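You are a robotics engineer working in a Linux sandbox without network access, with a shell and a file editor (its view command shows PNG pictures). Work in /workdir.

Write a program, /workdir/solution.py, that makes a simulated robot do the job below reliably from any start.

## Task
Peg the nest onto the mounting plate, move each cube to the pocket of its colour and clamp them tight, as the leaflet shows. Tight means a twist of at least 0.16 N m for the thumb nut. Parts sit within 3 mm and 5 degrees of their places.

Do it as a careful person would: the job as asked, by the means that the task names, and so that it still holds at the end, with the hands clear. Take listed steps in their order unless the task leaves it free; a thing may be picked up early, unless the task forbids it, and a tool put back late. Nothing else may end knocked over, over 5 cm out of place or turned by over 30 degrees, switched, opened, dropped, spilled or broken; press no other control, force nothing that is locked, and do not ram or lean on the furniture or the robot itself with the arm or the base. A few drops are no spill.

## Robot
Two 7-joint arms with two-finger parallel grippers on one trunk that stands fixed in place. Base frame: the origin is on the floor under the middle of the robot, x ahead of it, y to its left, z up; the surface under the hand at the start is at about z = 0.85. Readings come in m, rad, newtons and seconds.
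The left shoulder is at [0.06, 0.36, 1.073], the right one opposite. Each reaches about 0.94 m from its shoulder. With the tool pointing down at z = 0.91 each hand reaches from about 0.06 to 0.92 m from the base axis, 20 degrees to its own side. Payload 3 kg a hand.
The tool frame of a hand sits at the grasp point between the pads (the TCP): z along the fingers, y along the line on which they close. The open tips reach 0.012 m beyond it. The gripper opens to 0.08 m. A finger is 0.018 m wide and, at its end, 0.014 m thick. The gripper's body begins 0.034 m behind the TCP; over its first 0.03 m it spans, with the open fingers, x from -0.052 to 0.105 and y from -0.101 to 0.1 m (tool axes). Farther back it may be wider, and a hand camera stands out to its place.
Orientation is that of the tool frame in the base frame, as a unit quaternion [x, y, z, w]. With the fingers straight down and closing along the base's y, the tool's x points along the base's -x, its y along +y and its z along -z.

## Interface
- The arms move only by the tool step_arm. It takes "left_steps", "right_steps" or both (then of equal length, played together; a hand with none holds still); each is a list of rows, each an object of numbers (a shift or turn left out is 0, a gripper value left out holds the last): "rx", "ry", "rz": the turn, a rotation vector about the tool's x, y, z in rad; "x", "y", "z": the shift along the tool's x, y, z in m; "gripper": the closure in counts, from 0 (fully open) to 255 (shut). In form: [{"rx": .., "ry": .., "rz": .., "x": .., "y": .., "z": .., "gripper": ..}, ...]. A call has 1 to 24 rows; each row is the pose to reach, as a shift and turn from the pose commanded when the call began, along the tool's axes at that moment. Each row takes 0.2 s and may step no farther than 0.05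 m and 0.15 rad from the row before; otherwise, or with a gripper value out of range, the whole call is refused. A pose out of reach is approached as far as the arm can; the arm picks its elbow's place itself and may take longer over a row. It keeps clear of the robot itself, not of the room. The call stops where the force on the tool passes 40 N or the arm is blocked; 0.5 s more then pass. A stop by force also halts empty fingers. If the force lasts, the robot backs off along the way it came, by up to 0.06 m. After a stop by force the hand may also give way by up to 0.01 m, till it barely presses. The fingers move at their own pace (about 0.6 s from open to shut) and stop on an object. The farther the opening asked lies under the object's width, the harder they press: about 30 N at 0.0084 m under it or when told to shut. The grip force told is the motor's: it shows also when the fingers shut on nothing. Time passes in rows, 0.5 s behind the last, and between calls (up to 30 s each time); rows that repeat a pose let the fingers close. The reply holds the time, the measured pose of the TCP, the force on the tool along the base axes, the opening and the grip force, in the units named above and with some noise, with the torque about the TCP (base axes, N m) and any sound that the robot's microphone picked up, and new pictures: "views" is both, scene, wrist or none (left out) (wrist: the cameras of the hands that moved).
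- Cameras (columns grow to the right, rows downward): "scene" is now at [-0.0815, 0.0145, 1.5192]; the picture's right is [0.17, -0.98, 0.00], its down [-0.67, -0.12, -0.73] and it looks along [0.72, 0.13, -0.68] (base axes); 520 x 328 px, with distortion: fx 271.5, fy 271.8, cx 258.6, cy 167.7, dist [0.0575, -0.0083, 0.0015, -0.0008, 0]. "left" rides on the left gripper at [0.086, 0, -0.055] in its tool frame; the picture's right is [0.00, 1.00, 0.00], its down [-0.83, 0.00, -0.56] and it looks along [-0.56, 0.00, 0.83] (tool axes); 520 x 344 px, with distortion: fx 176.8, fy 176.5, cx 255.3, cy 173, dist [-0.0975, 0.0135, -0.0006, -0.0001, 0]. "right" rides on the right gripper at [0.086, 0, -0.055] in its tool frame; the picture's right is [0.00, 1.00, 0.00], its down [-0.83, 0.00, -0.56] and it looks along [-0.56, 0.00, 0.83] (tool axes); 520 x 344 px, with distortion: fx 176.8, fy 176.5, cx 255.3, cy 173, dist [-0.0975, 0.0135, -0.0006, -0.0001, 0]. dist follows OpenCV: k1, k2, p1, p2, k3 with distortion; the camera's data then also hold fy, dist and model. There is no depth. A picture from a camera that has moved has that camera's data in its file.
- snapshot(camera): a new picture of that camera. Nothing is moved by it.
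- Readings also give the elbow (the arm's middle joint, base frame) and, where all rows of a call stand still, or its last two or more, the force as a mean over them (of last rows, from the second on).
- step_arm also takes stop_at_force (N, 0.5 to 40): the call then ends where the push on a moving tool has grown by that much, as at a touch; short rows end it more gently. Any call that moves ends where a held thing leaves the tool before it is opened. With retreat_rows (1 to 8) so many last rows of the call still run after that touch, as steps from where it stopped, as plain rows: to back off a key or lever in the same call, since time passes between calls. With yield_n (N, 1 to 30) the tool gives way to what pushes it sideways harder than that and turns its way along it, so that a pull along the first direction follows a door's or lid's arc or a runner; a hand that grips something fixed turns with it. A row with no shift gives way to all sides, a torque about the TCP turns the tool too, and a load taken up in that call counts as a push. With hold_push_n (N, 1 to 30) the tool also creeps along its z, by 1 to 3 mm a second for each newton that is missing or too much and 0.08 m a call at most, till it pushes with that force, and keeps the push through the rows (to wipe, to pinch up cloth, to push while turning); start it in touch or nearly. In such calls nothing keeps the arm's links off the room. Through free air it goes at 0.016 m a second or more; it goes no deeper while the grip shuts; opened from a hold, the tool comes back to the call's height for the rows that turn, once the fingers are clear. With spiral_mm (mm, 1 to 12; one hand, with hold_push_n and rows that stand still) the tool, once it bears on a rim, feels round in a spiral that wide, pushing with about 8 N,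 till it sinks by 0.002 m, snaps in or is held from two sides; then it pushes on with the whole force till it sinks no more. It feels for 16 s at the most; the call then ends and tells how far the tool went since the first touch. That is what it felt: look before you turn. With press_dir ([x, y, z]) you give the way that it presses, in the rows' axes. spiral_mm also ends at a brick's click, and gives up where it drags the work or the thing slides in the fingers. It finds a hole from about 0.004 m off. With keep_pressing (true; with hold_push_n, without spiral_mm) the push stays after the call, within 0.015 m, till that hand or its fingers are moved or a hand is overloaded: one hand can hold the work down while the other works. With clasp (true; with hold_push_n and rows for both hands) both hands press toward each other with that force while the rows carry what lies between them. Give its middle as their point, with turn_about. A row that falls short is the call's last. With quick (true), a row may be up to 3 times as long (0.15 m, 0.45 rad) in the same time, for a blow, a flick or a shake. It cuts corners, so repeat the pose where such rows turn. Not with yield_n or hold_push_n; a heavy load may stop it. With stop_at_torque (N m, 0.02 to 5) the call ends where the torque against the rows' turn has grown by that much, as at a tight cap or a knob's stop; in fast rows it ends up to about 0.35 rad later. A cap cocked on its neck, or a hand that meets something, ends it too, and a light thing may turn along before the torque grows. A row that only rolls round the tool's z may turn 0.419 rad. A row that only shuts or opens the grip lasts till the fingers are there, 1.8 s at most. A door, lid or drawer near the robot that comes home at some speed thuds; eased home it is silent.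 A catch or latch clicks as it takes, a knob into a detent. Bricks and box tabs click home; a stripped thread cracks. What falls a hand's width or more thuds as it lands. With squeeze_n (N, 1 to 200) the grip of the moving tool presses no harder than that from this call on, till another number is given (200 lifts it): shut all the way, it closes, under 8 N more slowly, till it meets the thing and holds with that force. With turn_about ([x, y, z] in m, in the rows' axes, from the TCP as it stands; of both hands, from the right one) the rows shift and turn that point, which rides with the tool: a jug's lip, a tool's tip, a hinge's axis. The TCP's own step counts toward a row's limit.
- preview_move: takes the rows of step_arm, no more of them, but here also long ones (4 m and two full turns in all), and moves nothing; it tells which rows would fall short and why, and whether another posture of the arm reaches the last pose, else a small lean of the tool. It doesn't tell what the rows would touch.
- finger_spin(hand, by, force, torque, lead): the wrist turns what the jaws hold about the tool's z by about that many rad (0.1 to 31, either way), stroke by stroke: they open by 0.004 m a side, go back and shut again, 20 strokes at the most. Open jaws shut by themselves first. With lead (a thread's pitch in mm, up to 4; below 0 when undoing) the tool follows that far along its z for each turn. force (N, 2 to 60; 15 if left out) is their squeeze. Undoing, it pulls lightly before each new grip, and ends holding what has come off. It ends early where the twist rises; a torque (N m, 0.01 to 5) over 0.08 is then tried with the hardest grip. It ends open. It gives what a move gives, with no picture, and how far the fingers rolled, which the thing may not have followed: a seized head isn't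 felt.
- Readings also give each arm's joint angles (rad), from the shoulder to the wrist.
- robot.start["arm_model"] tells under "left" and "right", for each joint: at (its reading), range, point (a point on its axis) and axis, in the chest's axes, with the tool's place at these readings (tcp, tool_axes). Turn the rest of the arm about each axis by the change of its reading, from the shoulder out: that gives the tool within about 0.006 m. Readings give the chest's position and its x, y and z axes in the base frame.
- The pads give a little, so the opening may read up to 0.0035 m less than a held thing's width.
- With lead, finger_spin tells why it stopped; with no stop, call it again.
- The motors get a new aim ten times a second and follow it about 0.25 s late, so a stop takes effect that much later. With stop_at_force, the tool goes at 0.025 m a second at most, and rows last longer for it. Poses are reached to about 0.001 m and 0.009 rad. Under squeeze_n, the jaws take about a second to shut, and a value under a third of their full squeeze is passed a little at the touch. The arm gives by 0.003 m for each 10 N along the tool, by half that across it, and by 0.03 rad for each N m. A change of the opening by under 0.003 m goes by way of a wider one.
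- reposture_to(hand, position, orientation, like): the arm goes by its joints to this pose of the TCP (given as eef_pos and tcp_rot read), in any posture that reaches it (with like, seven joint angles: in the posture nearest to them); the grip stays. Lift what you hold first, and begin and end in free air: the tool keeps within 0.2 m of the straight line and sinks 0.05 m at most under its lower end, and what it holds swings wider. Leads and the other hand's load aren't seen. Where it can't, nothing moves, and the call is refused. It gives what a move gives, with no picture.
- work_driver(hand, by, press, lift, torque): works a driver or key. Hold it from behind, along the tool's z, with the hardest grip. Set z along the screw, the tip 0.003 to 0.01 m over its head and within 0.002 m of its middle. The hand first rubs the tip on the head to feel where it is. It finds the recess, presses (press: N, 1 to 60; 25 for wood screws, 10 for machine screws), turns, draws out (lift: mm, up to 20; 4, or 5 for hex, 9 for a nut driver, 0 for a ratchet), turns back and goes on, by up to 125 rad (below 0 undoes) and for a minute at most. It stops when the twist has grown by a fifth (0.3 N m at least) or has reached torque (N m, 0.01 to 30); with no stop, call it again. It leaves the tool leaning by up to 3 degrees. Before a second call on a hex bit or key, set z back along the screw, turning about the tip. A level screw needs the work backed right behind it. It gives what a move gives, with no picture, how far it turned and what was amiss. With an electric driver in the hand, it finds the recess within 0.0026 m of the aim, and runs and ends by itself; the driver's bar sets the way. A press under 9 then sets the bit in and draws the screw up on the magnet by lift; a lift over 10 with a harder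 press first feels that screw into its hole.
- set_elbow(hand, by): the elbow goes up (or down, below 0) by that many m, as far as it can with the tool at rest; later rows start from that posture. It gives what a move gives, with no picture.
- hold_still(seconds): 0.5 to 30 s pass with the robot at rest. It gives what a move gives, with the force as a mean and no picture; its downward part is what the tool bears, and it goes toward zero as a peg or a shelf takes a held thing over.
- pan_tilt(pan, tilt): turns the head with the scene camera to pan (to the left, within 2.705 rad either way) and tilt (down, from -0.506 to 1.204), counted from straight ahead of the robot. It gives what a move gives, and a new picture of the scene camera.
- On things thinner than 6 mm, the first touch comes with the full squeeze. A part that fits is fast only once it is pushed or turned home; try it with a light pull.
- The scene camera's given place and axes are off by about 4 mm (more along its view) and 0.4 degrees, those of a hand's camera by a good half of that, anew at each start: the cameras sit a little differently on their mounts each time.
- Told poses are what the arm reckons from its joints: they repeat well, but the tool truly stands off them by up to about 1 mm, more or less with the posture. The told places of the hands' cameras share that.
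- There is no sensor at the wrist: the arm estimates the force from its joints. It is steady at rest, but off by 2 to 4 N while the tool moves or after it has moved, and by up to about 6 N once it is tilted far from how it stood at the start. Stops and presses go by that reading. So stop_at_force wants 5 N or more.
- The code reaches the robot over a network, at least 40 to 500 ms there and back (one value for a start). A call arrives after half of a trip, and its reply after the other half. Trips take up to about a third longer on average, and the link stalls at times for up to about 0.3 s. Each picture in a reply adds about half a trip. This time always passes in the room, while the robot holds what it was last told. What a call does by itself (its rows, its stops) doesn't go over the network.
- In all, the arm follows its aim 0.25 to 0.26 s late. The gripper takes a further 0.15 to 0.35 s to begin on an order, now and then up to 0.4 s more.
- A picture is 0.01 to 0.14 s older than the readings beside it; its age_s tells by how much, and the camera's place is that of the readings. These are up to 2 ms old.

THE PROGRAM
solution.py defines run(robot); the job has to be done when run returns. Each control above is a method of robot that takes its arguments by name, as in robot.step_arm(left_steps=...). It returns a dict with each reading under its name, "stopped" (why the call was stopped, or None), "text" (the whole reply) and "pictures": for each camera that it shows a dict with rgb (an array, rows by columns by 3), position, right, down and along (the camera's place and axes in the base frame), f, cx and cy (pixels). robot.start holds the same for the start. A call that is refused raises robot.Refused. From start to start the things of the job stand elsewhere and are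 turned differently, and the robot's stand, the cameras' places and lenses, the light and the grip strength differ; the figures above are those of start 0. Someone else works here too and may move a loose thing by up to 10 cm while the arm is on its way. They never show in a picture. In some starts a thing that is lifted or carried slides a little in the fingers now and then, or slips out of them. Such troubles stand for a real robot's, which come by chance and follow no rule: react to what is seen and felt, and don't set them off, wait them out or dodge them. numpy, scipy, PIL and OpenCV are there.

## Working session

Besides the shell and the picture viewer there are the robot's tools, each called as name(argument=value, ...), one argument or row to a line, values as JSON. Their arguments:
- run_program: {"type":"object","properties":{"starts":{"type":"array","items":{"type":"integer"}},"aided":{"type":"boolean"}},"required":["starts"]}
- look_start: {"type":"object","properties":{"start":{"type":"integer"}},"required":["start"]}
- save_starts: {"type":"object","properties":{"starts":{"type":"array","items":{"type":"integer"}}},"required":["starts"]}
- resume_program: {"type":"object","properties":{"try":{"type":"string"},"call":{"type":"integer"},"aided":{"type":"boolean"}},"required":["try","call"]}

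Start 0 reads:
time_s: 0.0
left_eef_pos: [0.4371, 0.2939, 1.106]
left_tcp_rot: [0.001, 1.0, 0.0, 0.001]
left_force: [0.0, 0.0, 0.0]
left_torque: [0.0, 0.0, 0.0]
left_finger_gap: 0.08
left_grasp_force: 0.0
left_joint angles: [0.079, -0.539, 0.086, 2.508, 0.047, 1.169, 0.131]
left_elbow: [-0.0319, 0.3602, 1.3858]
right_eef_pos: [0.6113, -0.1568, 1.0985]
right_tcp_rot: [0.0, 1.0, 0.0, 0.0]
right_force: [0.0, 0.0, 0.0]
right_torque: [0.0, 0.0, 0.0]
right_finger_gap: 0.08
right_grasp_force: 0.0
right_joint angles: [0.269, 0.099, 0.087, 1.873, -0.009, 1.169, 0.36]
right_elbow: [0.1669, -0.323, 1.379]
chest position: [0.0, -0.0002, 1.0729]
chest axes: [[1.0, 0.0004, 0.0], [-0.0004, 1.0, 0.0], [0.0, 0.0, 1.0]]
head pan, tilt: [0.175, 0.749]
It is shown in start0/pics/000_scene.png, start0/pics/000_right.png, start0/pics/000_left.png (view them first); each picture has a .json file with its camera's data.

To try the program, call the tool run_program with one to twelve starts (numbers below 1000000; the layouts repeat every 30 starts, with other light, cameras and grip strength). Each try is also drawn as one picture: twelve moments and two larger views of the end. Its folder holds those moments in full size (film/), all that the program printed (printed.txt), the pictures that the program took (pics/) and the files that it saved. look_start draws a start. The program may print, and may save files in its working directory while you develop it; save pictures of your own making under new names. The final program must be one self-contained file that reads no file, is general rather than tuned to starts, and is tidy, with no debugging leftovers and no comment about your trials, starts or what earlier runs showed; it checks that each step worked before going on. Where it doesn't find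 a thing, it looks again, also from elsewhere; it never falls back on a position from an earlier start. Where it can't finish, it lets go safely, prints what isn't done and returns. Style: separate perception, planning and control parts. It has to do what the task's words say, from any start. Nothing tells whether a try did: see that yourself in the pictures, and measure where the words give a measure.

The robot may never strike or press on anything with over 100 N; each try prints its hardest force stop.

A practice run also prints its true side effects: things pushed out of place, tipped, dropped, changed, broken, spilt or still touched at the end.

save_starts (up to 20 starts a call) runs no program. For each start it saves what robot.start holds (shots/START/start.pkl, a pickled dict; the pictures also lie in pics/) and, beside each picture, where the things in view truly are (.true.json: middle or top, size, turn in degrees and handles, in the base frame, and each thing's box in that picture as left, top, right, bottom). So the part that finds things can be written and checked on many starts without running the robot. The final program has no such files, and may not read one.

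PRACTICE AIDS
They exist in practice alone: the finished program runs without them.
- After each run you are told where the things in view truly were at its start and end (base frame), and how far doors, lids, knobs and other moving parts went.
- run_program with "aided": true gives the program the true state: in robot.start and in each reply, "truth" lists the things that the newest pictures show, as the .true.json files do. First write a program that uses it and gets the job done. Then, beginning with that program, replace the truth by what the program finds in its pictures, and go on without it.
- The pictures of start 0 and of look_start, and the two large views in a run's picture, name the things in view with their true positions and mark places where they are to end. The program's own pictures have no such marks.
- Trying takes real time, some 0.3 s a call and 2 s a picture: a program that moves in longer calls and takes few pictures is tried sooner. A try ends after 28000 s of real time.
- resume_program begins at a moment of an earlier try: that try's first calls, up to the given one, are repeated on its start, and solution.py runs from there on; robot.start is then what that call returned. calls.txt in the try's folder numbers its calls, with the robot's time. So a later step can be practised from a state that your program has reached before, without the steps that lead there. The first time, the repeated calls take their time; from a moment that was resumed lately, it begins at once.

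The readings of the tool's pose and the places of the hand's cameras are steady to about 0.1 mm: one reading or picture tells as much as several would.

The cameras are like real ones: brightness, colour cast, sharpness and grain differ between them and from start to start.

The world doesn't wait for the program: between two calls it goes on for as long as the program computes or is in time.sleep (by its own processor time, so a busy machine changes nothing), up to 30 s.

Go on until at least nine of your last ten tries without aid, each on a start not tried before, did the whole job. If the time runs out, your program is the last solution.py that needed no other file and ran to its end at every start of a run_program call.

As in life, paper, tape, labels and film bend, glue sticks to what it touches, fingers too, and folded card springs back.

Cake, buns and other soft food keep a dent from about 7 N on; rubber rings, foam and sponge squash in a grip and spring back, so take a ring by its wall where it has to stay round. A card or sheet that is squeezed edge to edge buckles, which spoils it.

```bash
cd /workdir && ls -laR . | head -50 && cat start0/pics/*.json; nproc; free -g; python3 -V
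```

```text
.:
total 16
drwxr-xr-x  4 agent agent 4096 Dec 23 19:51 .
drwxr-xr-x 22 root  root  4096 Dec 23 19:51 ..
drwxr-xr-x  2 agent agent 4096 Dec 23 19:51 pics
drwxr-xr-x  3 agent agent 4096 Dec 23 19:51 start0

./pics:
total 8
drwxr-xr-x 2 agent agent 4096 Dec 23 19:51 .
drwxr-xr-x 4 agent agent 4096 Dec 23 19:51 ..

./start0:
total 12
drwxr-xr-x 3 agent agent 4096 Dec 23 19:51 .
drwxr-xr-x 4 agent agent 4096 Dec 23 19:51 ..
drwxr-xr-x 2 agent agent 4096 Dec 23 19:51 pics

./start0/pics:
total 820
drwxr-xr-x 2 agent agent   4096 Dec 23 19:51 .
drwxr-xr-x 3 agent agent   4096 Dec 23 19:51 ..
-rw-r--r-- 1 agent agent    277 Jan  1  1970 000_left.json
-rw-r--r-- 1 agent agent 282509 Jan  1  1970 000_left.png
-rw-r--r-- 1 agent agent    277 Jan  1  1970 000_right.json
-rw-r--r-- 1 agent agent 255029 Jan  1  1970 000_right.png
-rw-r--r-- 1 agent agent    277 Jan  1  1970 000_scene.json
-rw-r--r-- 1 agent agent 275904 Jan  1  1970 000_scene.png
{"position": [0.3521, 0.2948, 1.1595], "right": [0.0004, 1.0, -0.0003], "down": [0.8256, -0.0001, 0.5643], "along": [0.5643, -0.0004, -0.8256], "f": 176.8, "cx": 255.3, "cy": 173.0, "fy": 176.5, "dist": [-0.0975, 0.0135, -0.0006, -0.0001, 0], "model": "radial", "age_s": 0.031}{"position": [0.5249, -0.1569, 1.1524], "right": [-0.0008, 1.0, -0.0003], "down": [0.8266, 0.0008, 0.5628], "along": [0.5628, 0.0001, -0.8266], "f": 176.8, "cx": 255.3, "cy": 173.0, "fy": 176.5, "dist": [-0.0975, 0.0135, -0.0006, -0.0001, 0], "model": "radial", "age_s": 0.054}{"position": [-0.0815, 0.0145, 1.5192], "right": [0.174, -0.9847, 0.0], "down": [-0.6709, -0.1185, -0.7321], "along": [0.7209, 0.1274, -0.6812], "f": 271.5, "cx": 258.6, "cy": 167.7, "fy": 271.8, "dist": [0.0575, -0.0083, 0.0015, -0.0008, 0], "model": "radial", "age_s": 0.029}2
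               total        used        free      shared  buff/cache   available
Mem:               3           0           3           0           0           3
Swap:              0           0           0
Python 3.13.15
```

View /workdir/start0/pics/000_scene.png

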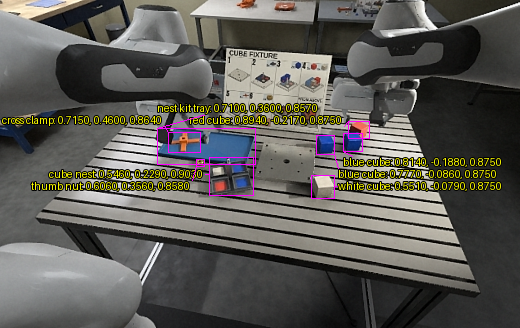

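View /workdir/start0/pics/000_right.png

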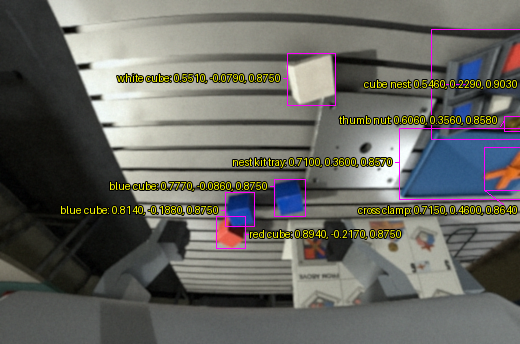

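View /workdir/start0/pics/000_left.png

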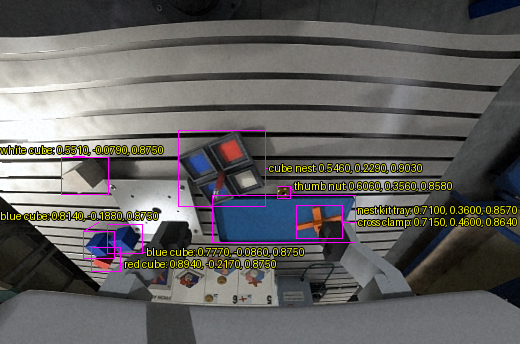

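save_starts(
  starts=[0,1,2,3,4,5,6,7,8,9,10,11,12,13,14,15,16,17,18,19],
)

```text
shots/0: start.pkl, pics/000_scene.true.json, pics/000_right.true.json, pics/000_left.true.json
shots/1: start.pkl, pics/000_scene.true.json, pics/000_right.true.json, pics/000_left.true.json
shots/2: start.pkl, pics/000_scene.true.json, pics/000_right.true.json, pics/000_left.true.json
shots/3: start.pkl, pics/000_scene.true.json, pics/000_right.true.json, pics/000_left.true.json
shots/4: start.pkl, pics/000_scene.true.json, pics/000_right.true.json, pics/000_left.true.json
shots/5: start.pkl, pics/000_scene.true.json, pics/000_right.true.json, pics/000_left.true.json
shots/6: start.pkl, pics/000_scene.true.json, pics/000_right.true.json, pics/000_left.true.json
shots/7: start.pkl, pics/000_scene.true.json, pics/000_right.true.json, pics/000_left.true.json
shots/8: start.pkl, pics/000_scene.true.json, pics/000_right.true.json, pics/000_left.true.json
shots/9: start.pkl, pics/000_scene.true.json, pics/000_right.true.json, pics/000_left.true.json
shots/10: start.pkl, pics/000_scene.true.json, pics/000_right.true.json, pics/000_left.true.json
shots/11: start.pkl, pics/000_scene.true.json, pics/000_right.true.json, pics/000_left.true.json
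shots/12: start.pkl, pics/000_scene.true.json, pics/000_right.true.json, pics/000_left.true.json
shots/13: start.pkl, pics/000_scene.true.json, pics/000_right.true.json, pics/000_left.true.json
shots/14: start.pkl, pics/000_scene.true.json, pics/000_right.true.json, pics/000_left.true.json
shots/15: start.pkl, pics/000_scene.true.json, pics/000_right.true.json, pics/000_left.true.json
shots/16: start.pkl, pics/000_scene.true.json, pics/000_right.true.json, pics/000_left.true.json
shots/17: start.pkl, pics/000_scene.true.json, pics/000_right.true.json, pics/000_left.true.json
shots/18: start.pkl, pics/000_scene.true.json, pics/000_right.true.json, pics/000_left.true.json
shots/19: start.pkl, pics/000_scene.true.json, pics/000_right.true.json, pics/000_left.true.json
```

look_start(
  start=1,
)

```text
time_s: 0.0
left_eef_pos: [0.588, 0.2485, 1.1855]
left_tcp_rot: [0.0, 1.0, 0.0, 0.0]
left_force: [0.0, 0.0, 0.0]
left_torque: [0.0, 0.0, 0.0]
left_finger_gap: 0.0801
left_grasp_force: 0.1
left_joint angles: [0.091, -0.075, 0.113, 1.861, 0.009, 1.354, 0.202]
left_elbow: [0.1169, 0.3449, 1.3938]
right_eef_pos: [0.6008, -0.2821, 1.1033]
right_tcp_rot: [0.0, 1.0, 0.0, 0.0]
right_force: [0.0, 0.0, 0.0]
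right_torque: [0.0, 0.0, 0.0]
right_finger_gap: 0.0801
right_grasp_force: 0.1
right_joint angles: [0.093, -0.026, 0.051, 2.016, 0.002, 1.152, 0.141]
right_elbow: [0.1333, -0.3489, 1.391]
chest position: [0.0, -0.0001, 1.073]
chest axes: [[1.0, 0.0, 0.0], [0.0, 1.0, 0.0], [0.0, 0.0, 1.0]]
head pan, tilt: [0.152, 0.686]
pictures: runs/002_start1/pics/000_scene.png, runs/002_start1/pics/000_right.png, runs/002_start1/pics/000_left.png
```

```bash
cd /workdir && ls shots/0 shots/0/pics && cat shots/0/pics/000_scene.true.json; echo; python3 -c "
import pickle
d=pickle.load(open('shots/0/start.pkl','rb'))
for k,v in d.items():
    if k=='pictures':
        for c,p in v.items(): print(c,{a:(b if a!='rgb' else b.shape) for a,b in p.items()})
    else: print(k,repr(v))
"; pip list 2>/dev/null
```

```text
shots/0:
pics
start.pkl

shots/0/pics:
000_left.json
000_left.png
000_left.true.json
000_right.json
000_right.png
000_right.true.json
000_scene.json
000_scene.png
000_scene.true.json
{"time_s": 0.0, "things": [{"name": "cube nest", "centre": [0.546, 0.229, 0.903], "size": [0.132, 0.132, 0.101], "yaw": 113.0, "tilt": 2, "foot_top_z": [0.849, 0.956], "box": [209, 157, 253, 195]}, {"name": "blue cube", "centre": [0.814, -0.188, 0.875], "size": [0.05, 0.05, 0.05], "yaw": 103.0, "tilt": 0, "foot_top_z": [0.85, 0.9], "box": [343, 133, 362, 151]}, {"name": "white cube", "centre": [0.551, -0.079, 0.875], "size": [0.05, 0.05, 0.05], "yaw": 18.0, "tilt": 0, "foot_top_z": [0.85, 0.9], "box": [311, 175, 334, 198]}, {"name": "red cube", "centre": [0.894, -0.217, 0.875], "size": [0.05, 0.05, 0.05], "yaw": 49.0, "tilt": 0, "foot_top_z": [0.85, 0.9], "box": [348, 121, 369, 138]}, {"name": "blue cube", "centre": [0.777, -0.086, 0.875], "size": [0.05, 0.05, 0.05], "yaw": 16.0, "tilt": 0, "foot_top_z":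 [0.85, 0.9], "box": [316, 135, 334, 154]}, {"name": "cross clamp", "centre": [0.715, 0.46, 0.864], "size": [0.12, 0.12, 0.02], "yaw": 19.0, "tilt": 0, "foot_top_z": [0.854, 0.874], "box": [168, 132, 200, 152]}, {"name": "thumb nut", "centre": [0.606, 0.356, 0.858], "size": [0.028, 0.027, 0.016], "yaw": -117.0, "tilt": 0, "foot_top_z": [0.85, 0.866], "box": [196, 159, 204, 166]}, {"name": "nest kit tray", "centre": [0.71, 0.36, 0.857], "size": [0.34, 0.17, 0.014], "yaw": -90.0, "tilt": 0, "foot_top_z": [0.85, 0.864], "box": [157, 128, 255, 164]}]}
stopped None
text 'time_s: 0.0\nleft_eef_pos: [0.4371, 0.2939, 1.106]\nleft_tcp_rot: [0.001, 1.0, 0.0, 0.001]\nleft_force: [0.0, 0.0, 0.0]\nleft_torque: [0.0, 0.0, 0.0]\nleft_finger_gap: 0.08\nleft_grasp_force: 0.0\nleft_joint angles: [0.079, -0.539, 0.086, 2.508, 0.047, 1.169, 0.131]\nleft_elbow: [-0.0319, 0.3602, 1.3858]\nright_eef_pos: [0.6113, -0.1568, 1.0985]\nright_tcp_rot: [0.0, 1.0, 0.0, 0.0]\nright_force: [0.0, 0.0, 0.0]\nright_torque: [0.0, 0.0, 0.0]\nright_finger_gap: 0.08\nright_grasp_force: 0.0\nright_joint angles: [0.269, 0.099, 0.087, 1.873, -0.009, 1.169, 0.36]\nright_elbow: [0.1669, -0.323, 1.379]\nchest position: [0.0, -0.0002, 1.0729]\nchest axes: [[1.0, 0.0004, 0.0], [-0.0004, 1.0, 0.0], [0.0, 0.0, 1.0]]\nhead pan, tilt: [0.175, 0.749]'
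time_s 0.0
left_eef_pos [0.4371, 0.2939, 1.106]
left_tcp_rot [0.001, 1.0, 0.0, 0.001]
left_force [0.0, 0.0, 0.0]
left_torque [0.0, 0.0, 0.0]
left_finger_gap 0.08
left_grasp_force 0.0
left_joint angles [0.079, -0.539, 0.086, 2.508, 0.047, 1.169, 0.131]
left_elbow [-0.0319, 0.3602, 1.3858]
right_eef_pos [0.6113, -0.1568, 1.0985]
right_tcp_rot [0.0, 1.0, 0.0, 0.0]
right_force [0.0, 0.0, 0.0]
right_torque [0.0, 0.0, 0.0]
right_finger_gap 0.08
right_grasp_force 0.0
right_joint angles [0.269, 0.099, 0.087, 1.873, -0.009, 1.169, 0.36]
right_elbow [0.1669, -0.323, 1.379]
chest position [0.0, -0.0002, 1.0729]
chest axes [[1.0, 0.0004, 0.0], [-0.0004, 1.0, 0.0], [0.0, 0.0, 1.0]]
head pan, tilt [0.175, 0.749]
scene {'position': array([-0.0815,  0.0145,  1.5192]), 'right': array([ 0.174 , -0.9847,  0.    ]), 'down': array([-0.6709, -0.1185, -0.7321]), 'along': array([ 0.7209,  0.1274, -0.6812]), 'f': 271.5, 'cx': 258.6, 'cy': 167.7, 'fy': 271.8, 'dist': array([ 0.0575, -0.0083,  0.0015, -0.0008,  0.    ]), 'model': 'radial', 'age_s': 0.029, 'rgb': (328, 520, 3)}
right {'position': array([ 0.5249, -0.1569,  1.1524]), 'right': array([-8.e-04,  1.e+00, -3.e-04]), 'down': array([8.266e-01, 8.000e-04, 5.628e-01]), 'along': array([ 5.628e-01,  1.000e-04, -8.266e-01]), 'f': 176.8, 'cx': 255.3, 'cy': 173.0, 'fy': 176.5, 'dist': array([-0.0975,  0.0135, -0.0006, -0.0001,  0.    ]), 'model': 'radial', 'age_s': 0.054, 'rgb': (344, 520, 3)}
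left {'position': array([0.3521, 0.2948, 1.1595]), 'right': array([ 4.e-04,  1.e+00, -3.e-04]), 'down': array([ 8.256e-01, -1.000e-04,  5.643e-01]), 'along': array([ 5.643e-01, -4.000e-04, -8.256e-01]), 'f': 176.8, 'cx': 255.3, 'cy': 173.0, 'fy': 176.5, 'dist': array([-0.0975,  0.0135, -0.0006, -0.0001,  0.    ]), 'model': 'radial', 'age_s': 0.031, 'rgb': (344, 520, 3)}
arm_model {'left': {'at': [0.07837, -0.53966, 0.08482, 2.50874, 0.04712, 1.16989, 0.13142], 'range': [[-2.86234, 2.86234], [-1.72788, 1.72788], [-2.86234, 2.86234], [0.10472, 3.03687], [-2.86234, 2.86234], [-0.57596, 3.12414], [-3.64774, 2.07694]], 'point': [[0.06, 0.36, 0.0], [0.06, 0.36, 0.0], [-0.1019, 0.3727, 0.2711], [-0.0321, 0.3602, 0.3133], [0.3498, 0.3053, 0.2399], [0.3498, 0.3053, 0.2399], [0.4371, 0.2936, 0.133]], 'axis': [[0.0, 0.0, -1.0], [0.0784, 0.9969, 0.0], [0.5123, -0.0403, -0.8579], [0.1505, 0.9877, 0.0435], [-0.9131, 0.122, 0.389], [0.1325, 0.9912, 0.0001], [-0.0013, 0.0001, 1.0]], 'slides': [False, False, False, False, False, False, False], 'tcp': [0.4373, 0.2936, 0.033], 'tool_axes': [[-1.0, 0.0014, -0.0013], [0.0014, 1.0, -0.0001], [0.0013, -0.0001, -1.0]]}, 'right': {'at': [0.26843, 0.10001, 0.08762, 1.87204, -0.00942, 1.16972, 0.35936], 'range': [[-2.86234, 2.86234], [-1.72788, 1.72788], [-2.86234, 2.86234], [0.10472, 3.03687], [-2.86234, 2.86234], [-0.57596, 3.12414], [-3.64774, 2.07694]], 'point': [[0.06, -0.36, 0.0], [0.06, -0.36, 0.0], [0.0904, -0.3516, 0.3144], [0.1674, -0.323, 0.3062], [0.5287, -0.188, 0.2323], [0.5287, -0.188, 0.2323], [0.6111, -0.1571, 0.1253]], 'axis': [[0.0, 0.0, 1.0], [-0.2653, 0.9642, 0.0], [0.0963, 0.0265, 0.995], [-0.3482, 0.9374, 0.0087], [0.8619, 0.3238, -0.3903], [-0.3517, 0.9361, 0.0], [0.0001, 0.0001, -1.0]], 'slides': [False, False, False, False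, False, False, False], 'tcp': [0.6111, -0.1571, 0.0253], 'tool_axes': [[-1.0, 0.0, -0.0001], [0.0, 1.0, 0.0001], [0.0001, 0.0001, -1.0]]}}
```

save_starts(
  starts=[20,21,22,23,24,25,26,27,28,29],
)

```text
shots/20: start.pkl, pics/000_scene.true.json, pics/000_right.true.json, pics/000_left.true.json
shots/21: start.pkl, pics/000_scene.true.json, pics/000_right.true.json, pics/000_left.true.json
shots/22: start.pkl, pics/000_scene.true.json, pics/000_right.true.json, pics/000_left.true.json
shots/23: start.pkl, pics/000_scene.true.json, pics/000_right.true.json, pics/000_left.true.json
shots/24: start.pkl, pics/000_scene.true.json, pics/000_right.true.json, pics/000_left.true.json
shots/25: start.pkl, pics/000_scene.true.json, pics/000_right.true.json, pics/000_left.true.json
shots/26: start.pkl, pics/000_scene.true.json, pics/000_right.true.json, pics/000_left.true.json
shots/27: start.pkl, pics/000_scene.true.json, pics/000_right.true.json, pics/000_left.true.json
shots/28: start.pkl, pics/000_scene.true.json, pics/000_right.true.json, pics/000_left.true.json
shots/29: start.pkl, pics/000_scene.true.json, pics/000_right.true.json, pics/000_left.true.json
```

```bash
cd /workdir && mkdir -p tmp && cat > tmp/mont.py <<'E'
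import pickle,cv2,numpy as np,json
for k in range(0,30,6):
    ims=[]
    for s in range(k,k+6):
        d=pickle.load(open(f'shots/{s}/start.pkl','rb'))
        im=d['pictures']['scene']['rgb'][30:260,60:460,::-1]
        im=cv2.resize(im,None,fx=2,fy=2,interpolation=cv2.INTER_CUBIC)
        cv2.putText(im,str(s),(5,25),0,1,(0,255,255),2)
        ims.append(im)
    cv2.imwrite(f'tmp/m{k}.png',np.vstack([np.hstack(ims[i:i+2]) for i in (0,2,4)]))
for s in range(30):
    T={}
    for c in ('scene','left','right'):
        for t in json.load(open(f'shots/{s}/pics/000_{c}.true.json'))['things']:
            T[(t['name'],tuple(t['centre']))]=t
    print(s)
    for k,t in sorted(T.items()): print('   ',t['name'],t['centre'],t['size'],t['yaw'],t['tilt'],t['foot_top_z'],{a:b for a,b in t.items() if a not in('name','centre','size','yaw','tilt','foot_top_z','box')})
E
python3 tmp/mont.py
```

```text
0
    blue cube [0.777, -0.086, 0.875] [0.05, 0.05, 0.05] 16.0 0 [0.85, 0.9] {}
    blue cube [0.814, -0.188, 0.875] [0.05, 0.05, 0.05] 103.0 0 [0.85, 0.9] {}
    cross clamp [0.715, 0.46, 0.864] [0.12, 0.12, 0.02] 19.0 0 [0.854, 0.874] {}
    cube nest [0.546, 0.229, 0.903] [0.132, 0.132, 0.101] 113.0 2 [0.849, 0.956] {}
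    nest kit tray [0.71, 0.36, 0.857] [0.34, 0.17, 0.014] -90.0 0 [0.85, 0.864] {}
    red cube [0.894, -0.217, 0.875] [0.05, 0.05, 0.05] 49.0 0 [0.85, 0.9] {}
    thumb nut [0.606, 0.356, 0.858] [0.028, 0.027, 0.016] -117.0 0 [0.85, 0.866] {}
    white cube [0.551, -0.079, 0.875] [0.05, 0.05, 0.05] 18.0 0 [0.85, 0.9] {}
1
    blue cube [0.725, -0.27, 0.875] [0.05, 0.05, 0.05] -178.0 0 [0.85, 0.9] {}
    blue cube [0.885, -0.375, 0.875] [0.05, 0.05, 0.05] -41.0 0 [0.85, 0.9] {}
    cross clamp [0.675, 0.415, 0.864] [0.12, 0.12, 0.02] -48.0 0 [0.854, 0.874] {}
    cube fixture leaflet [0.92, 0.14, 0.983] [0.42, 0.193, 0.265] -90.0 0 [0.85, 1.115] {}
    cube nest [0.65, 0.217, 0.906] [0.132, 0.132, 0.101] -162.0 1 [0.854, 0.958] {}
    nest kit tray [0.66, 0.361, 0.857] [0.34, 0.17, 0.014] -90.0 0 [0.85, 0.864] {}
    red cube [0.681, -0.135, 0.875] [0.05, 0.05, 0.05] -66.0 0 [0.85, 0.9] {}
    thumb nut [0.534, 0.542, 0.858] [0.028, 0.027, 0.016] 146.0 0 [0.85, 0.866] {}
    white cube [0.84, -0.264, 0.875] [0.05, 0.05, 0.05] -107.0 0 [0.85, 0.9] {}
2
    blue cube [0.572, -0.221, 0.875] [0.05, 0.05, 0.05] -130.0 0 [0.85, 0.9] {}
    blue cube [0.689, -0.191, 0.875] [0.05, 0.05, 0.05] -21.0 0 [0.85, 0.9] {}
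    cross clamp [0.725, 0.465, 0.864] [0.12, 0.12, 0.02] -48.0 0 [0.854, 0.874] {}
    cube nest [0.776, 0.297, 0.906] [0.132, 0.132, 0.101] 94.0 0 [0.855, 0.956] {}
    nest kit tray [0.71, 0.41, 0.857] [0.34, 0.17, 0.014] -90.0 0 [0.85, 0.864] {}
    red cube [0.924, -0.267, 0.875] [0.05, 0.05, 0.05] 120.0 0 [0.85, 0.9] {}
    thumb nut [0.584, 0.389, 0.858] [0.028, 0.027, 0.016] 126.0 0 [0.85, 0.866] {}
    white cube [0.833, -0.276, 0.875] [0.05, 0.05, 0.05] 26.0 0 [0.85, 0.9] {}
3
    blue cube [0.542, -0.395, 0.875] [0.05, 0.05, 0.05] -72.0 0 [0.85, 0.9] {}
    blue cube [0.726, -0.393, 0.875] [0.05, 0.05, 0.05] 177.0 0 [0.85, 0.9] {}
    cross clamp [0.725, 0.315, 0.864] [0.12, 0.12, 0.02] -48.0 0 [0.854, 0.874] {}
    cube nest [0.55, 0.183, 0.901] [0.132, 0.132, 0.101] 3.0 0 [0.85, 0.951] {}
    nest kit tray [0.71, 0.26, 0.857] [0.34, 0.17, 0.014] -90.0 0 [0.85, 0.864] {}
    red cube [0.739, -0.236, 0.875] [0.05, 0.05, 0.05] -106.0 0 [0.85, 0.9] {}
    thumb nut [0.581, 0.341, 0.858] [0.028, 0.027, 0.016] 80.0 0 [0.85, 0.866] {}
    white cube [0.951, -0.354, 0.875] [0.05, 0.05, 0.05] -16.0 0 [0.85, 0.9] {}
4
    blue cube [0.73, -0.288, 0.875] [0.05, 0.05, 0.05] 16.0 0 [0.85, 0.9] {}
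    blue cube [0.814, -0.38, 0.875] [0.05, 0.05, 0.05] -63.0 0 [0.85, 0.9] {}
    cross clamp [0.675, 0.415, 0.864] [0.12, 0.12, 0.02] -48.0 0 [0.854, 0.874] {}
    cube fixture leaflet [0.92, 0.14, 0.983] [0.42, 0.193, 0.265] -90.0 0 [0.85, 1.115] {}
    cube nest [0.621, 0.237, 0.906] [0.132, 0.132, 0.101] 7.0 0 [0.855, 0.956] {}
    nest kit tray [0.66, 0.359, 0.857] [0.34, 0.17, 0.014] -90.0 0 [0.85, 0.864] {}
    red cube [0.535, -0.277, 0.875] [0.05, 0.05, 0.05] 7.0 0 [0.85, 0.9] {}
    thumb nut [0.804, 0.386, 0.858] [0.028, 0.027, 0.016] 74.0 0 [0.85, 0.866] {}
    white cube [0.817, -0.197, 0.875] [0.05, 0.05, 0.05] -59.0 0 [0.85, 0.9] {}
5
    blue cube [0.579, -0.11, 0.875] [0.05, 0.05, 0.05] -50.0 0 [0.85, 0.9] {}
    blue cube [0.85, -0.351, 0.875] [0.05, 0.05, 0.05] 56.0 0 [0.85, 0.9] {}
    cross clamp [0.675, 0.415, 0.864] [0.12, 0.12, 0.02] -48.0 0 [0.854, 0.874] {}
    cube nest [0.66, 0.273, 0.905] [0.132, 0.132, 0.101] -90.0 0 [0.854, 0.955] {}
    nest kit tray [0.66, 0.36, 0.857] [0.34, 0.17, 0.014] -90.0 0 [0.85, 0.864] {}
    red cube [0.778, -0.142, 0.875] [0.05, 0.05, 0.05] 107.0 0 [0.85, 0.9] {}
    thumb nut [0.643, 0.174, 0.858] [0.028, 0.027, 0.016] -177.0 0 [0.85, 0.866] {}
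    white cube [0.908, -0.192, 0.875] [0.05, 0.05, 0.05] -83.0 0 [0.85, 0.9] {}
6
    blue cube [0.528, -0.38, 0.875] [0.05, 0.05, 0.05] 15.0 0 [0.85, 0.9] {}
    blue cube [0.793, -0.258, 0.875] [0.05, 0.05, 0.05] 154.0 0 [0.85, 0.9] {}
    cross clamp [0.656, 0.476, 0.864] [0.12, 0.12, 0.02] -48.0 0 [0.854, 0.874] {}
    cube nest [0.609, 0.235, 0.906] [0.132, 0.132, 0.101] -158.0 0 [0.855, 0.956] {}
    nest kit tray [0.66, 0.36, 0.857] [0.34, 0.17, 0.014] -90.0 0 [0.85, 0.864] {}
    red cube [0.635, -0.225, 0.875] [0.05, 0.05, 0.05] -156.0 0 [0.85, 0.9] {}
    thumb nut [0.81, 0.39, 0.858] [0.028, 0.027, 0.016] 123.0 0 [0.85, 0.866] {}
    white cube [0.97, -0.251, 0.875] [0.05, 0.05, 0.05] 156.0 0 [0.85, 0.9] {}
7
    blue cube [0.809, -0.399, 0.875] [0.05, 0.05, 0.05] 23.0 0 [0.85, 0.9] {}
    blue cube [0.837, -0.314, 0.875] [0.05, 0.05, 0.05] 84.0 0 [0.85, 0.9] {}
    cross clamp [0.607, 0.379, 0.86] [0.12, 0.12, 0.02] -43.0 0 [0.85, 0.87] {}
    cube fixture leaflet [0.92, -0.06, 0.983] [0.42, 0.193, 0.265] -90.0 0 [0.85, 1.115] {}
    cube nest [0.541, -0.006, 0.906] [0.132, 0.132, 0.101] -72.0 0 [0.855, 0.957] {}Traceback (most recent call last):
  File "/workdir/tmp/mont.py", line 17, in <module>
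    for k,t in sorted(T.items()): print('   ',t['name'],t['centre'],t['size'],t['yaw'],t['tilt'],t['foot_top_z'],{a:b for a,b in t.items() if a not in('name','centre','size','yaw','tilt','foot_top_z','box')})
                                                                    ~^^^^^^^^
KeyError: 'size'
```

View /workdir/tmp/m0.png

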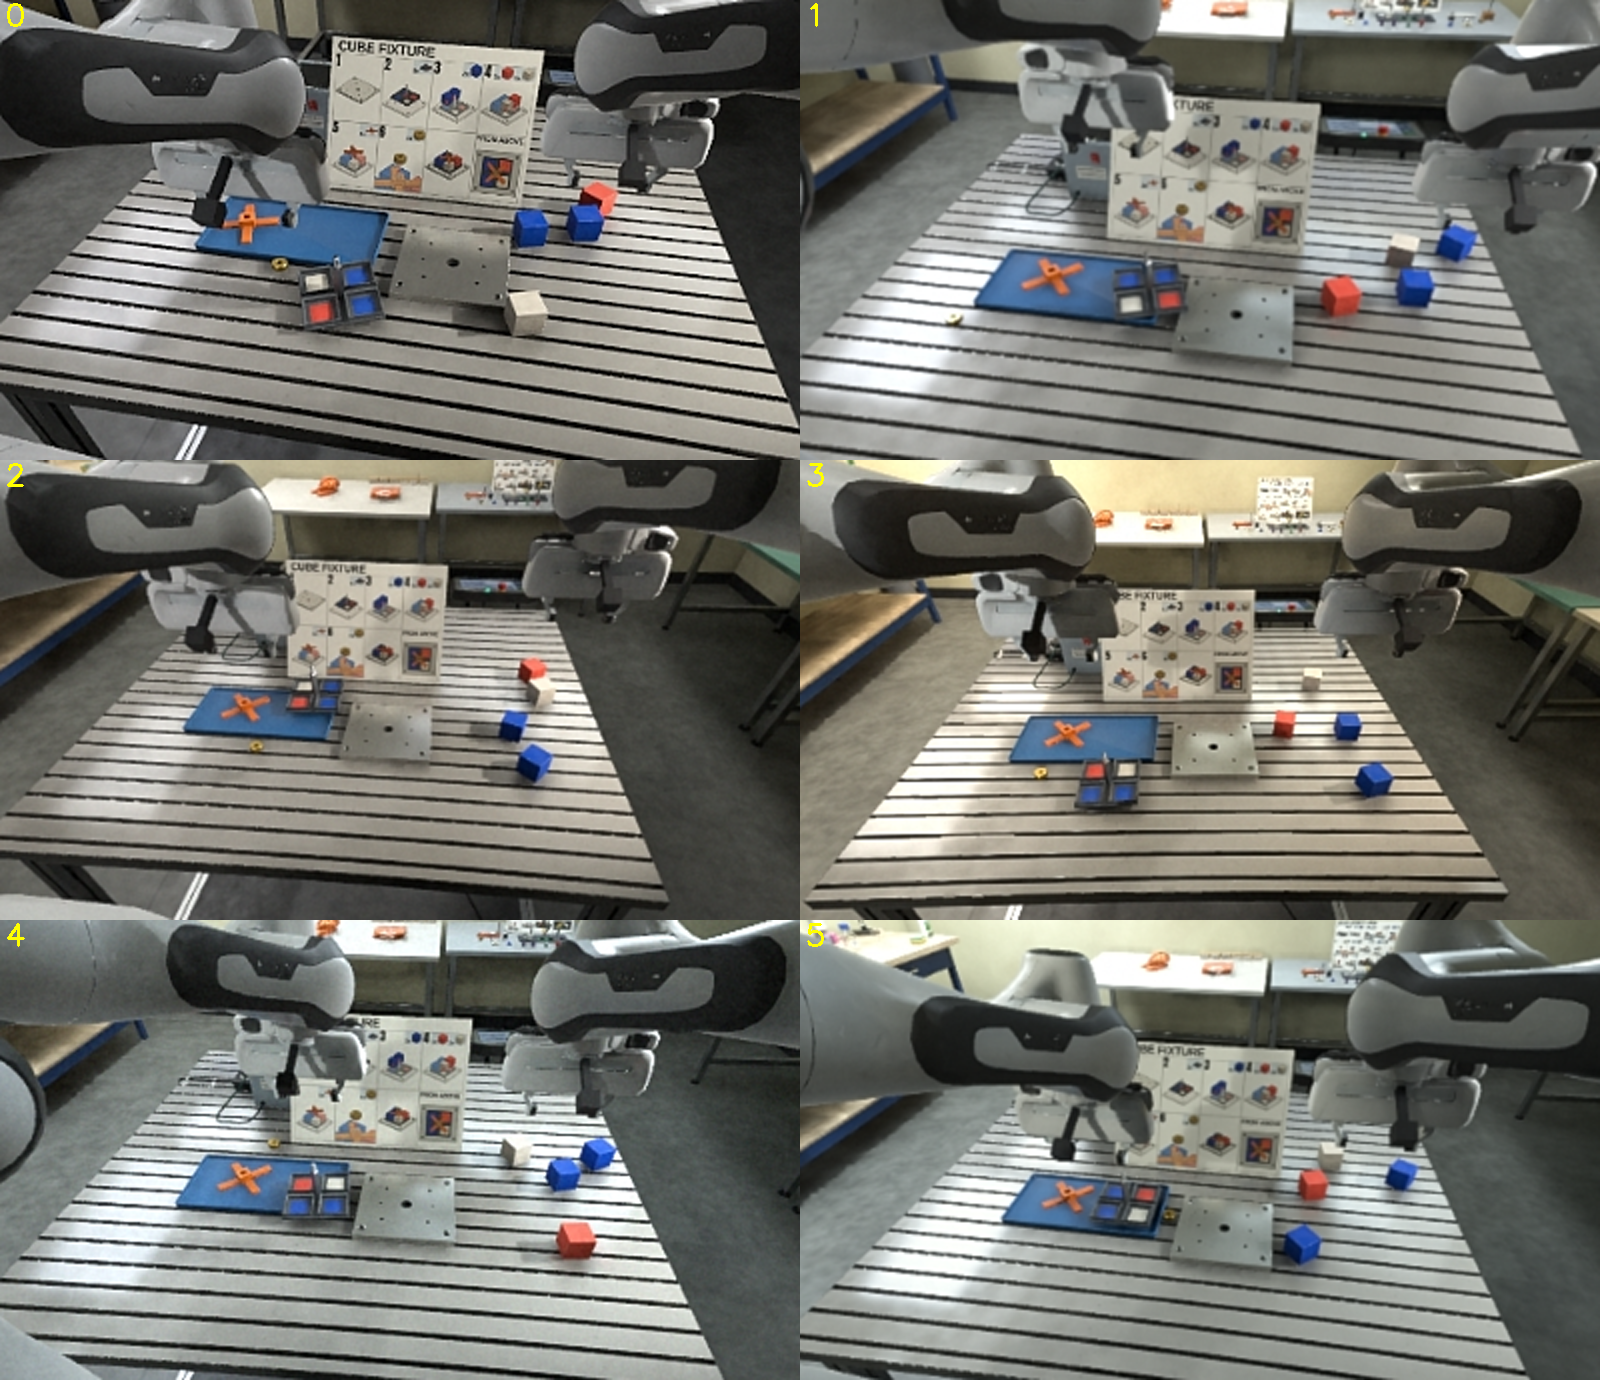

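```bash
cd /workdir && cat > tmp/tr.py <<'E'
import json,pickle
for s in range(30):
    T={}
    for c in ('scene','left','right'):
        for t in json.load(open(f'shots/{s}/pics/000_{c}.true.json'))['things']:
            T[(t['name'],tuple(t.get('centre',())))]=t
    d=pickle.load(open(f'shots/{s}/start.pkl','rb'))
    o=[]
    for k,t in sorted(T.items()):
        if 'size' not in t: o.append(str(t)); continue
        n=t['name'].replace('cube fixture ','').replace('nest kit ','').replace(' cube','').replace('cube ','').replace('cross ','').replace('thumb ','')
        o.append(f"{n}({t['centre'][0]:.2f},{t['centre'][1]:.2f},{t['foot_top_z'][0]:.3f},y{t['yaw']:.0f}"+(f",t{t['tilt']}" if t['tilt'] else '')+")")
    print(s,' '.join(o))
E
python3 tmp/tr.py
```

```text
0 blue(0.78,-0.09,0.850,y16) blue(0.81,-0.19,0.850,y103) clamp(0.71,0.46,0.854,y19) nest(0.55,0.23,0.849,y113,t2) tray(0.71,0.36,0.850,y-90) red(0.89,-0.22,0.850,y49) nut(0.61,0.36,0.850,y-117) white(0.55,-0.08,0.850,y18)
1 blue(0.72,-0.27,0.850,y-178) blue(0.89,-0.38,0.850,y-41) clamp(0.68,0.41,0.854,y-48) leaflet(0.92,0.14,0.850,y-90) nest(0.65,0.22,0.854,y-162,t1) tray(0.66,0.36,0.850,y-90) red(0.68,-0.14,0.850,y-66) nut(0.53,0.54,0.850,y146) white(0.84,-0.26,0.850,y-107)
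2 blue(0.57,-0.22,0.850,y-130) blue(0.69,-0.19,0.850,y-21) clamp(0.72,0.47,0.854,y-48) nest(0.78,0.30,0.855,y94) tray(0.71,0.41,0.850,y-90) red(0.92,-0.27,0.850,y120) nut(0.58,0.39,0.850,y126) white(0.83,-0.28,0.850,y26)
3 blue(0.54,-0.40,0.850,y-72) blue(0.73,-0.39,0.850,y177) clamp(0.72,0.32,0.854,y-48) nest(0.55,0.18,0.850,y3) tray(0.71,0.26,0.850,y-90) red(0.74,-0.24,0.850,y-106) nut(0.58,0.34,0.850,y80) white(0.95,-0.35,0.850,y-16)
4 blue(0.73,-0.29,0.850,y16) blue(0.81,-0.38,0.850,y-63) clamp(0.68,0.41,0.854,y-48) leaflet(0.92,0.14,0.850,y-90) nest(0.62,0.24,0.855,y7) tray(0.66,0.36,0.850,y-90) red(0.54,-0.28,0.850,y7) nut(0.80,0.39,0.850,y74) white(0.82,-0.20,0.850,y-59)
5 blue(0.58,-0.11,0.850,y-50) blue(0.85,-0.35,0.850,y56) clamp(0.68,0.41,0.854,y-48) nest(0.66,0.27,0.854,y-90) tray(0.66,0.36,0.850,y-90) red(0.78,-0.14,0.850,y107) nut(0.64,0.17,0.850,y-177) white(0.91,-0.19,0.850,y-83)
6 blue(0.53,-0.38,0.850,y15) blue(0.79,-0.26,0.850,y154) clamp(0.66,0.48,0.854,y-48) nest(0.61,0.23,0.855,y-158) tray(0.66,0.36,0.850,y-90) red(0.64,-0.23,0.850,y-156) nut(0.81,0.39,0.850,y123) white(0.97,-0.25,0.850,y156)
7 blue(0.81,-0.40,0.850,y23) blue(0.84,-0.31,0.850,y84) clamp(0.61,0.38,0.850,y-43) leaflet(0.92,-0.06,0.850,y-90) nest(0.54,-0.01,0.855,y-72) {'name': 'feeder power switch', 'centre': [0.97, 0.209, 0.964], 'handles': [[0.967, 0.209, 0.964]], 'moves': 'turns', 'axis': [0.0, 1.0, 0.0], 'pivot': [0.973, 0.209, 0.965], 'now': -12.0, 'shut_open': [-12.0, 12.0]} tray(0.66,0.16,0.850,y-90) red(0.56,-0.48,0.850,y-145) nut(0.53,0.19,0.850,y-130) white(0.94,-0.35,0.850,y-77)
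8 blue(0.76,-0.27,0.850,y129) blue(0.77,-0.48,0.850,y-53) clamp(0.68,0.32,0.854,y-48) leaflet(0.92,0.04,0.850,y-90) nest(0.57,0.13,0.848,y162,t4) tray(0.66,0.26,0.850,y-90) red(0.56,-0.24,0.850,y148) nut(0.52,0.26,0.850,y-74) white(0.52,-0.47,0.850,y126)
9 blue(0.55,-0.35,0.850,y-109) blue(0.64,-0.28,0.850,y154) clamp(0.68,0.36,0.854,y-48) leaflet(0.92,0.09,0.850,y-90) nest(0.72,0.17,0.855,y18) tray(0.66,0.31,0.850,y-90) red(0.79,-0.17,0.850,y100) nut(0.54,0.22,0.850,y-58) white(0.76,-0.35,0.850,y-132)
10 blue(0.56,-0.14,0.850,y-116) blue(0.77,-0.18,0.850,y96) clamp(0.67,0.38,0.854,y-48) nest(0.66,0.24,0.854,y-90) {'name': 'feeder power switch', 'centre': [0.97, 0.359, 0.964], 'handles': [[0.967, 0.359, 0.964]], 'moves': 'turns', 'axis': [0.0, 1.0, 0.0], 'pivot': [0.973, 0.359, 0.965], 'now': -12.0, 'shut_open': [-12.0, 12.0]} tray(0.66,0.33,0.850,y-90) red(0.88,-0.19,0.850,y173) nut(0.54,0.40,0.850,y-42) white(0.52,-0.32,0.850,y102)
11 blue(0.63,-0.56,0.850,y-25) blue(0.93,-0.38,0.850,y165) clamp(0.73,0.29,0.854,y-42) nest(0.71,0.12,0.854,y-90) tray(0.71,0.21,0.850,y-90) red(0.81,-0.23,0.850,y108) nut(0.56,0.24,0.850,y174) white(0.67,-0.35,0.850,y30)
12 blue(0.69,-0.30,0.850,y90) blue(0.84,-0.22,0.850,y4) clamp(0.68,0.32,0.854,y-48) nest(0.66,0.17,0.854,y-90) tray(0.66,0.26,0.850,y-90) red(0.78,-0.50,0.850,y-70) nut(0.54,0.17,0.850,y55) white(0.96,-0.44,0.850,y81)
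13 blue(0.67,-0.41,0.850,y-24) blue(0.78,0.01,0.850,y2) clamp(0.68,0.41,0.854,y-48) nest(0.71,0.23,0.855,y-8) tray(0.66,0.36,0.850,y-90) red(0.76,-0.26,0.850,y-153) nut(0.61,0.56,0.850,y-21) white(0.58,-0.13,0.850,y155)
14 blue(0.83,-0.20,0.850,y-5) blue(0.94,-0.37,0.850,y-48) clamp(0.78,0.41,0.854,y-48) nest(0.79,0.21,0.854,y67,t1) tray(0.76,0.36,0.850,y-90) red(0.68,-0.26,0.850,y108) nut(0.66,0.47,0.850,y160) white(0.75,-0.40,0.850,y134)
15 blue(0.74,-0.10,0.850,y-99) blue(0.91,-0.24,0.850,y36) clamp(0.70,0.49,0.854,y79) leaflet(0.97,0.19,0.850,y-90) nest(0.64,0.27,0.855,y120,t1) tray(0.71,0.41,0.850,y-90) red(0.82,-0.14,0.850,y100) nut(0.83,0.30,0.850,y127) white(0.56,-0.29,0.850,y-95)
16 blue(0.53,-0.19,0.850,y39) blue(0.96,-0.33,0.850,y26) clamp(0.68,0.32,0.854,y-48) nest(0.66,0.17,0.854,y-90) tray(0.66,0.26,0.850,y-90) red(0.68,-0.47,0.850,y57) nut(0.56,0.43,0.850,y-66) white(0.73,-0.38,0.850,y-63)
17 blue(0.76,-0.42,0.850,y124) blue(0.89,-0.31,0.850,y156) clamp(0.69,0.31,0.854,y106) leaflet(0.97,-0.01,0.850,y-90) nest(0.61,0.05,0.855,y93) {'name': 'feeder power switch', 'centre': [1.02, 0.259, 0.964], 'handles': [[1.017, 0.259, 0.964]], 'moves': 'turns', 'axis': [0.0, 1.0, 0.0], 'pivot': [1.023, 0.259, 0.965], 'now': -12.0, 'shut_open': [-12.0, 12.0]} tray(0.71,0.21,0.850,y-90) red(0.71,-0.27,0.850,y143) nut(0.56,0.19,0.850,y87) white(0.88,-0.43,0.850,y-32)
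18 blue(0.72,-0.14,0.850,y-107) blue(0.75,-0.39,0.850,y-24) clamp(0.68,0.36,0.854,y-48) leaflet(0.92,0.09,0.850,y-90) nest(0.60,0.17,0.854,y-140,t1) {'name': 'feeder power switch', 'centre': [0.97, 0.359, 0.964], 'handles': [[0.967, 0.359, 0.964]], 'moves': 'turns', 'axis': [0.0, 1.0, 0.0], 'pivot': [0.973, 0.359, 0.965], 'now': -12.0, 'shut_open': [-12.0, 12.0]} tray(0.66,0.31,0.850,y-90) red(0.52,-0.31,0.850,y88) nut(0.53,0.35,0.850,y-1) white(0.60,-0.39,0.850,y-125)
19 blue(0.60,-0.45,0.850,y72) blue(0.91,-0.31,0.850,y-27) clamp(0.78,0.32,0.854,y-48) nest(0.81,0.12,0.854,y-118,t1) tray(0.76,0.26,0.850,y-90) red(0.98,-0.39,0.850,y22) nut(0.67,0.52,0.845,y94,t17) white(0.74,-0.18,0.850,y-82)
20 blue(0.54,-0.32,0.850,y-97) blue(0.98,-0.32,0.850,y-89) clamp(0.68,0.41,0.854,y-48) leaflet(0.92,0.14,0.850,y-90) nest(0.61,0.21,0.855,y102) tray(0.66,0.36,0.850,y-90) red(0.65,-0.28,0.850,y-75) nut(0.46,0.39,0.850,y128) white(0.81,-0.28,0.850,y-12)
21 blue(0.78,-0.21,0.850,y94) blue(0.84,-0.29,0.850,y67) clamp(0.68,0.36,0.854,y-48) leaflet(0.92,0.09,0.850,y-90) nest(0.59,0.16,0.855,y10) {'name': 'feeder power switch', 'centre': [0.97, 0.359, 0.964], 'handles': [[0.967, 0.359, 0.964]], 'moves': 'turns', 'axis': [0.0, 1.0, 0.0], 'pivot': [0.973, 0.359, 0.965], 'now': -12.0, 'shut_open': [-12.0, 12.0]} tray(0.66,0.31,0.850,y-90) red(0.64,-0.46,0.850,y118) nut(0.64,0.52,0.850,y65) white(0.66,-0.35,0.850,y-35)
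22 blue(0.88,-0.29,0.850,y72) blue(0.89,-0.39,0.850,y118) clamp(0.73,0.30,0.854,y-31) nest(0.71,0.12,0.854,y-90) tray(0.71,0.21,0.850,y-90) red(0.59,-0.45,0.850,y-64) nut(0.68,0.02,0.844,y-17,t17) white(0.77,-0.50,0.850,y85)
23 blue(0.92,-0.37,0.850,y107) blue(0.92,-0.24,0.850,y-6) clamp(0.69,0.33,0.854,y28) leaflet(0.97,0.04,0.850,y-90) nest(0.73,0.12,0.855,y-88) {'name': 'feeder power switch', 'centre': [1.021, 0.308, 0.964], 'handles': [[1.017, 0.308, 0.964]], 'moves': 'turns', 'axis': [0.0, 1.0, 0.0], 'pivot': [1.023, 0.308, 0.965], 'now': -12.0, 'shut_open': [-12.0, 12.0]} tray(0.71,0.26,0.850,y-90) red(0.81,-0.31,0.850,y-73) nut(0.60,0.15,0.850,y-77) white(0.80,-0.15,0.850,y136)
24 blue(0.78,-0.33,0.850,y-26) blue(0.86,-0.34,0.850,y176) clamp(0.76,0.39,0.854,y-159) nest(0.80,0.21,0.855,y12) tray(0.76,0.31,0.850,y-90) red(0.64,-0.17,0.850,y56) nut(0.52,0.36,0.844,y128,t18) white(0.82,-0.18,0.850,y-125)
25 blue(0.75,-0.17,0.850,y-168) blue(0.78,-0.34,0.850,y97) clamp(0.70,0.32,0.854,y117) nest(0.56,0.12,0.849,y-43,t5) tray(0.71,0.31,0.850,y-90) red(0.67,-0.40,0.850,y-174) nut(0.74,0.43,0.854,y160) white(0.89,-0.45,0.850,y-170)
26 blue(0.59,-0.27,0.850,y12) blue(0.96,-0.14,0.850,y-179) clamp(0.72,0.47,0.854,y-48) leaflet(0.97,0.19,0.850,y-90) nest(0.72,0.27,0.854,y39,t1) tray(0.71,0.41,0.850,y-90) red(0.69,-0.27,0.850,y84) nut(0.56,0.26,0.850,y-67) white(0.73,-0.13,0.850,y-91)
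27 blue(0.59,-0.27,0.850,y13) blue(0.85,-0.47,0.850,y26) clamp(0.68,0.32,0.854,y-48) nest(0.51,0.07,0.848,y-140,t5) tray(0.66,0.26,0.850,y-90) red(0.48,-0.24,0.850,y-122) nut(0.52,0.33,0.844,y105,t17) white(0.93,-0.28,0.850,y32)
28 blue(0.65,-0.29,0.850,y83) blue(0.83,-0.39,0.850,y-93) clamp(0.68,0.21,0.854,y-48) nest(0.67,0.03,0.855,y164) tray(0.66,0.16,0.850,y-90) red(0.55,-0.59,0.850,y-85) nut(0.50,0.21,0.850,y-161) white(0.76,-0.51,0.850,y169)
29 blue(0.58,-0.18,0.850,y36) blue(0.76,-0.35,0.850,y58) clamp(0.72,0.36,0.854,y-48) leaflet(0.97,0.09,0.850,y-90) nest(0.77,0.18,0.855,y79) {'name': 'feeder power switch', 'centre': [1.02, 0.359, 0.964], 'handles': [[1.017, 0.359, 0.964]], 'moves': 'turns', 'axis': [0.0, 1.0, 0.0], 'pivot': [1.023, 0.359, 0.965], 'now': -12.0, 'shut_open': [-12.0, 12.0]} tray(0.71,0.31,0.850,y-90) red(0.90,-0.44,0.850,y74) nut(0.56,0.17,0.850,y-40) white(0.80,-0.23,0.850,y84)
```

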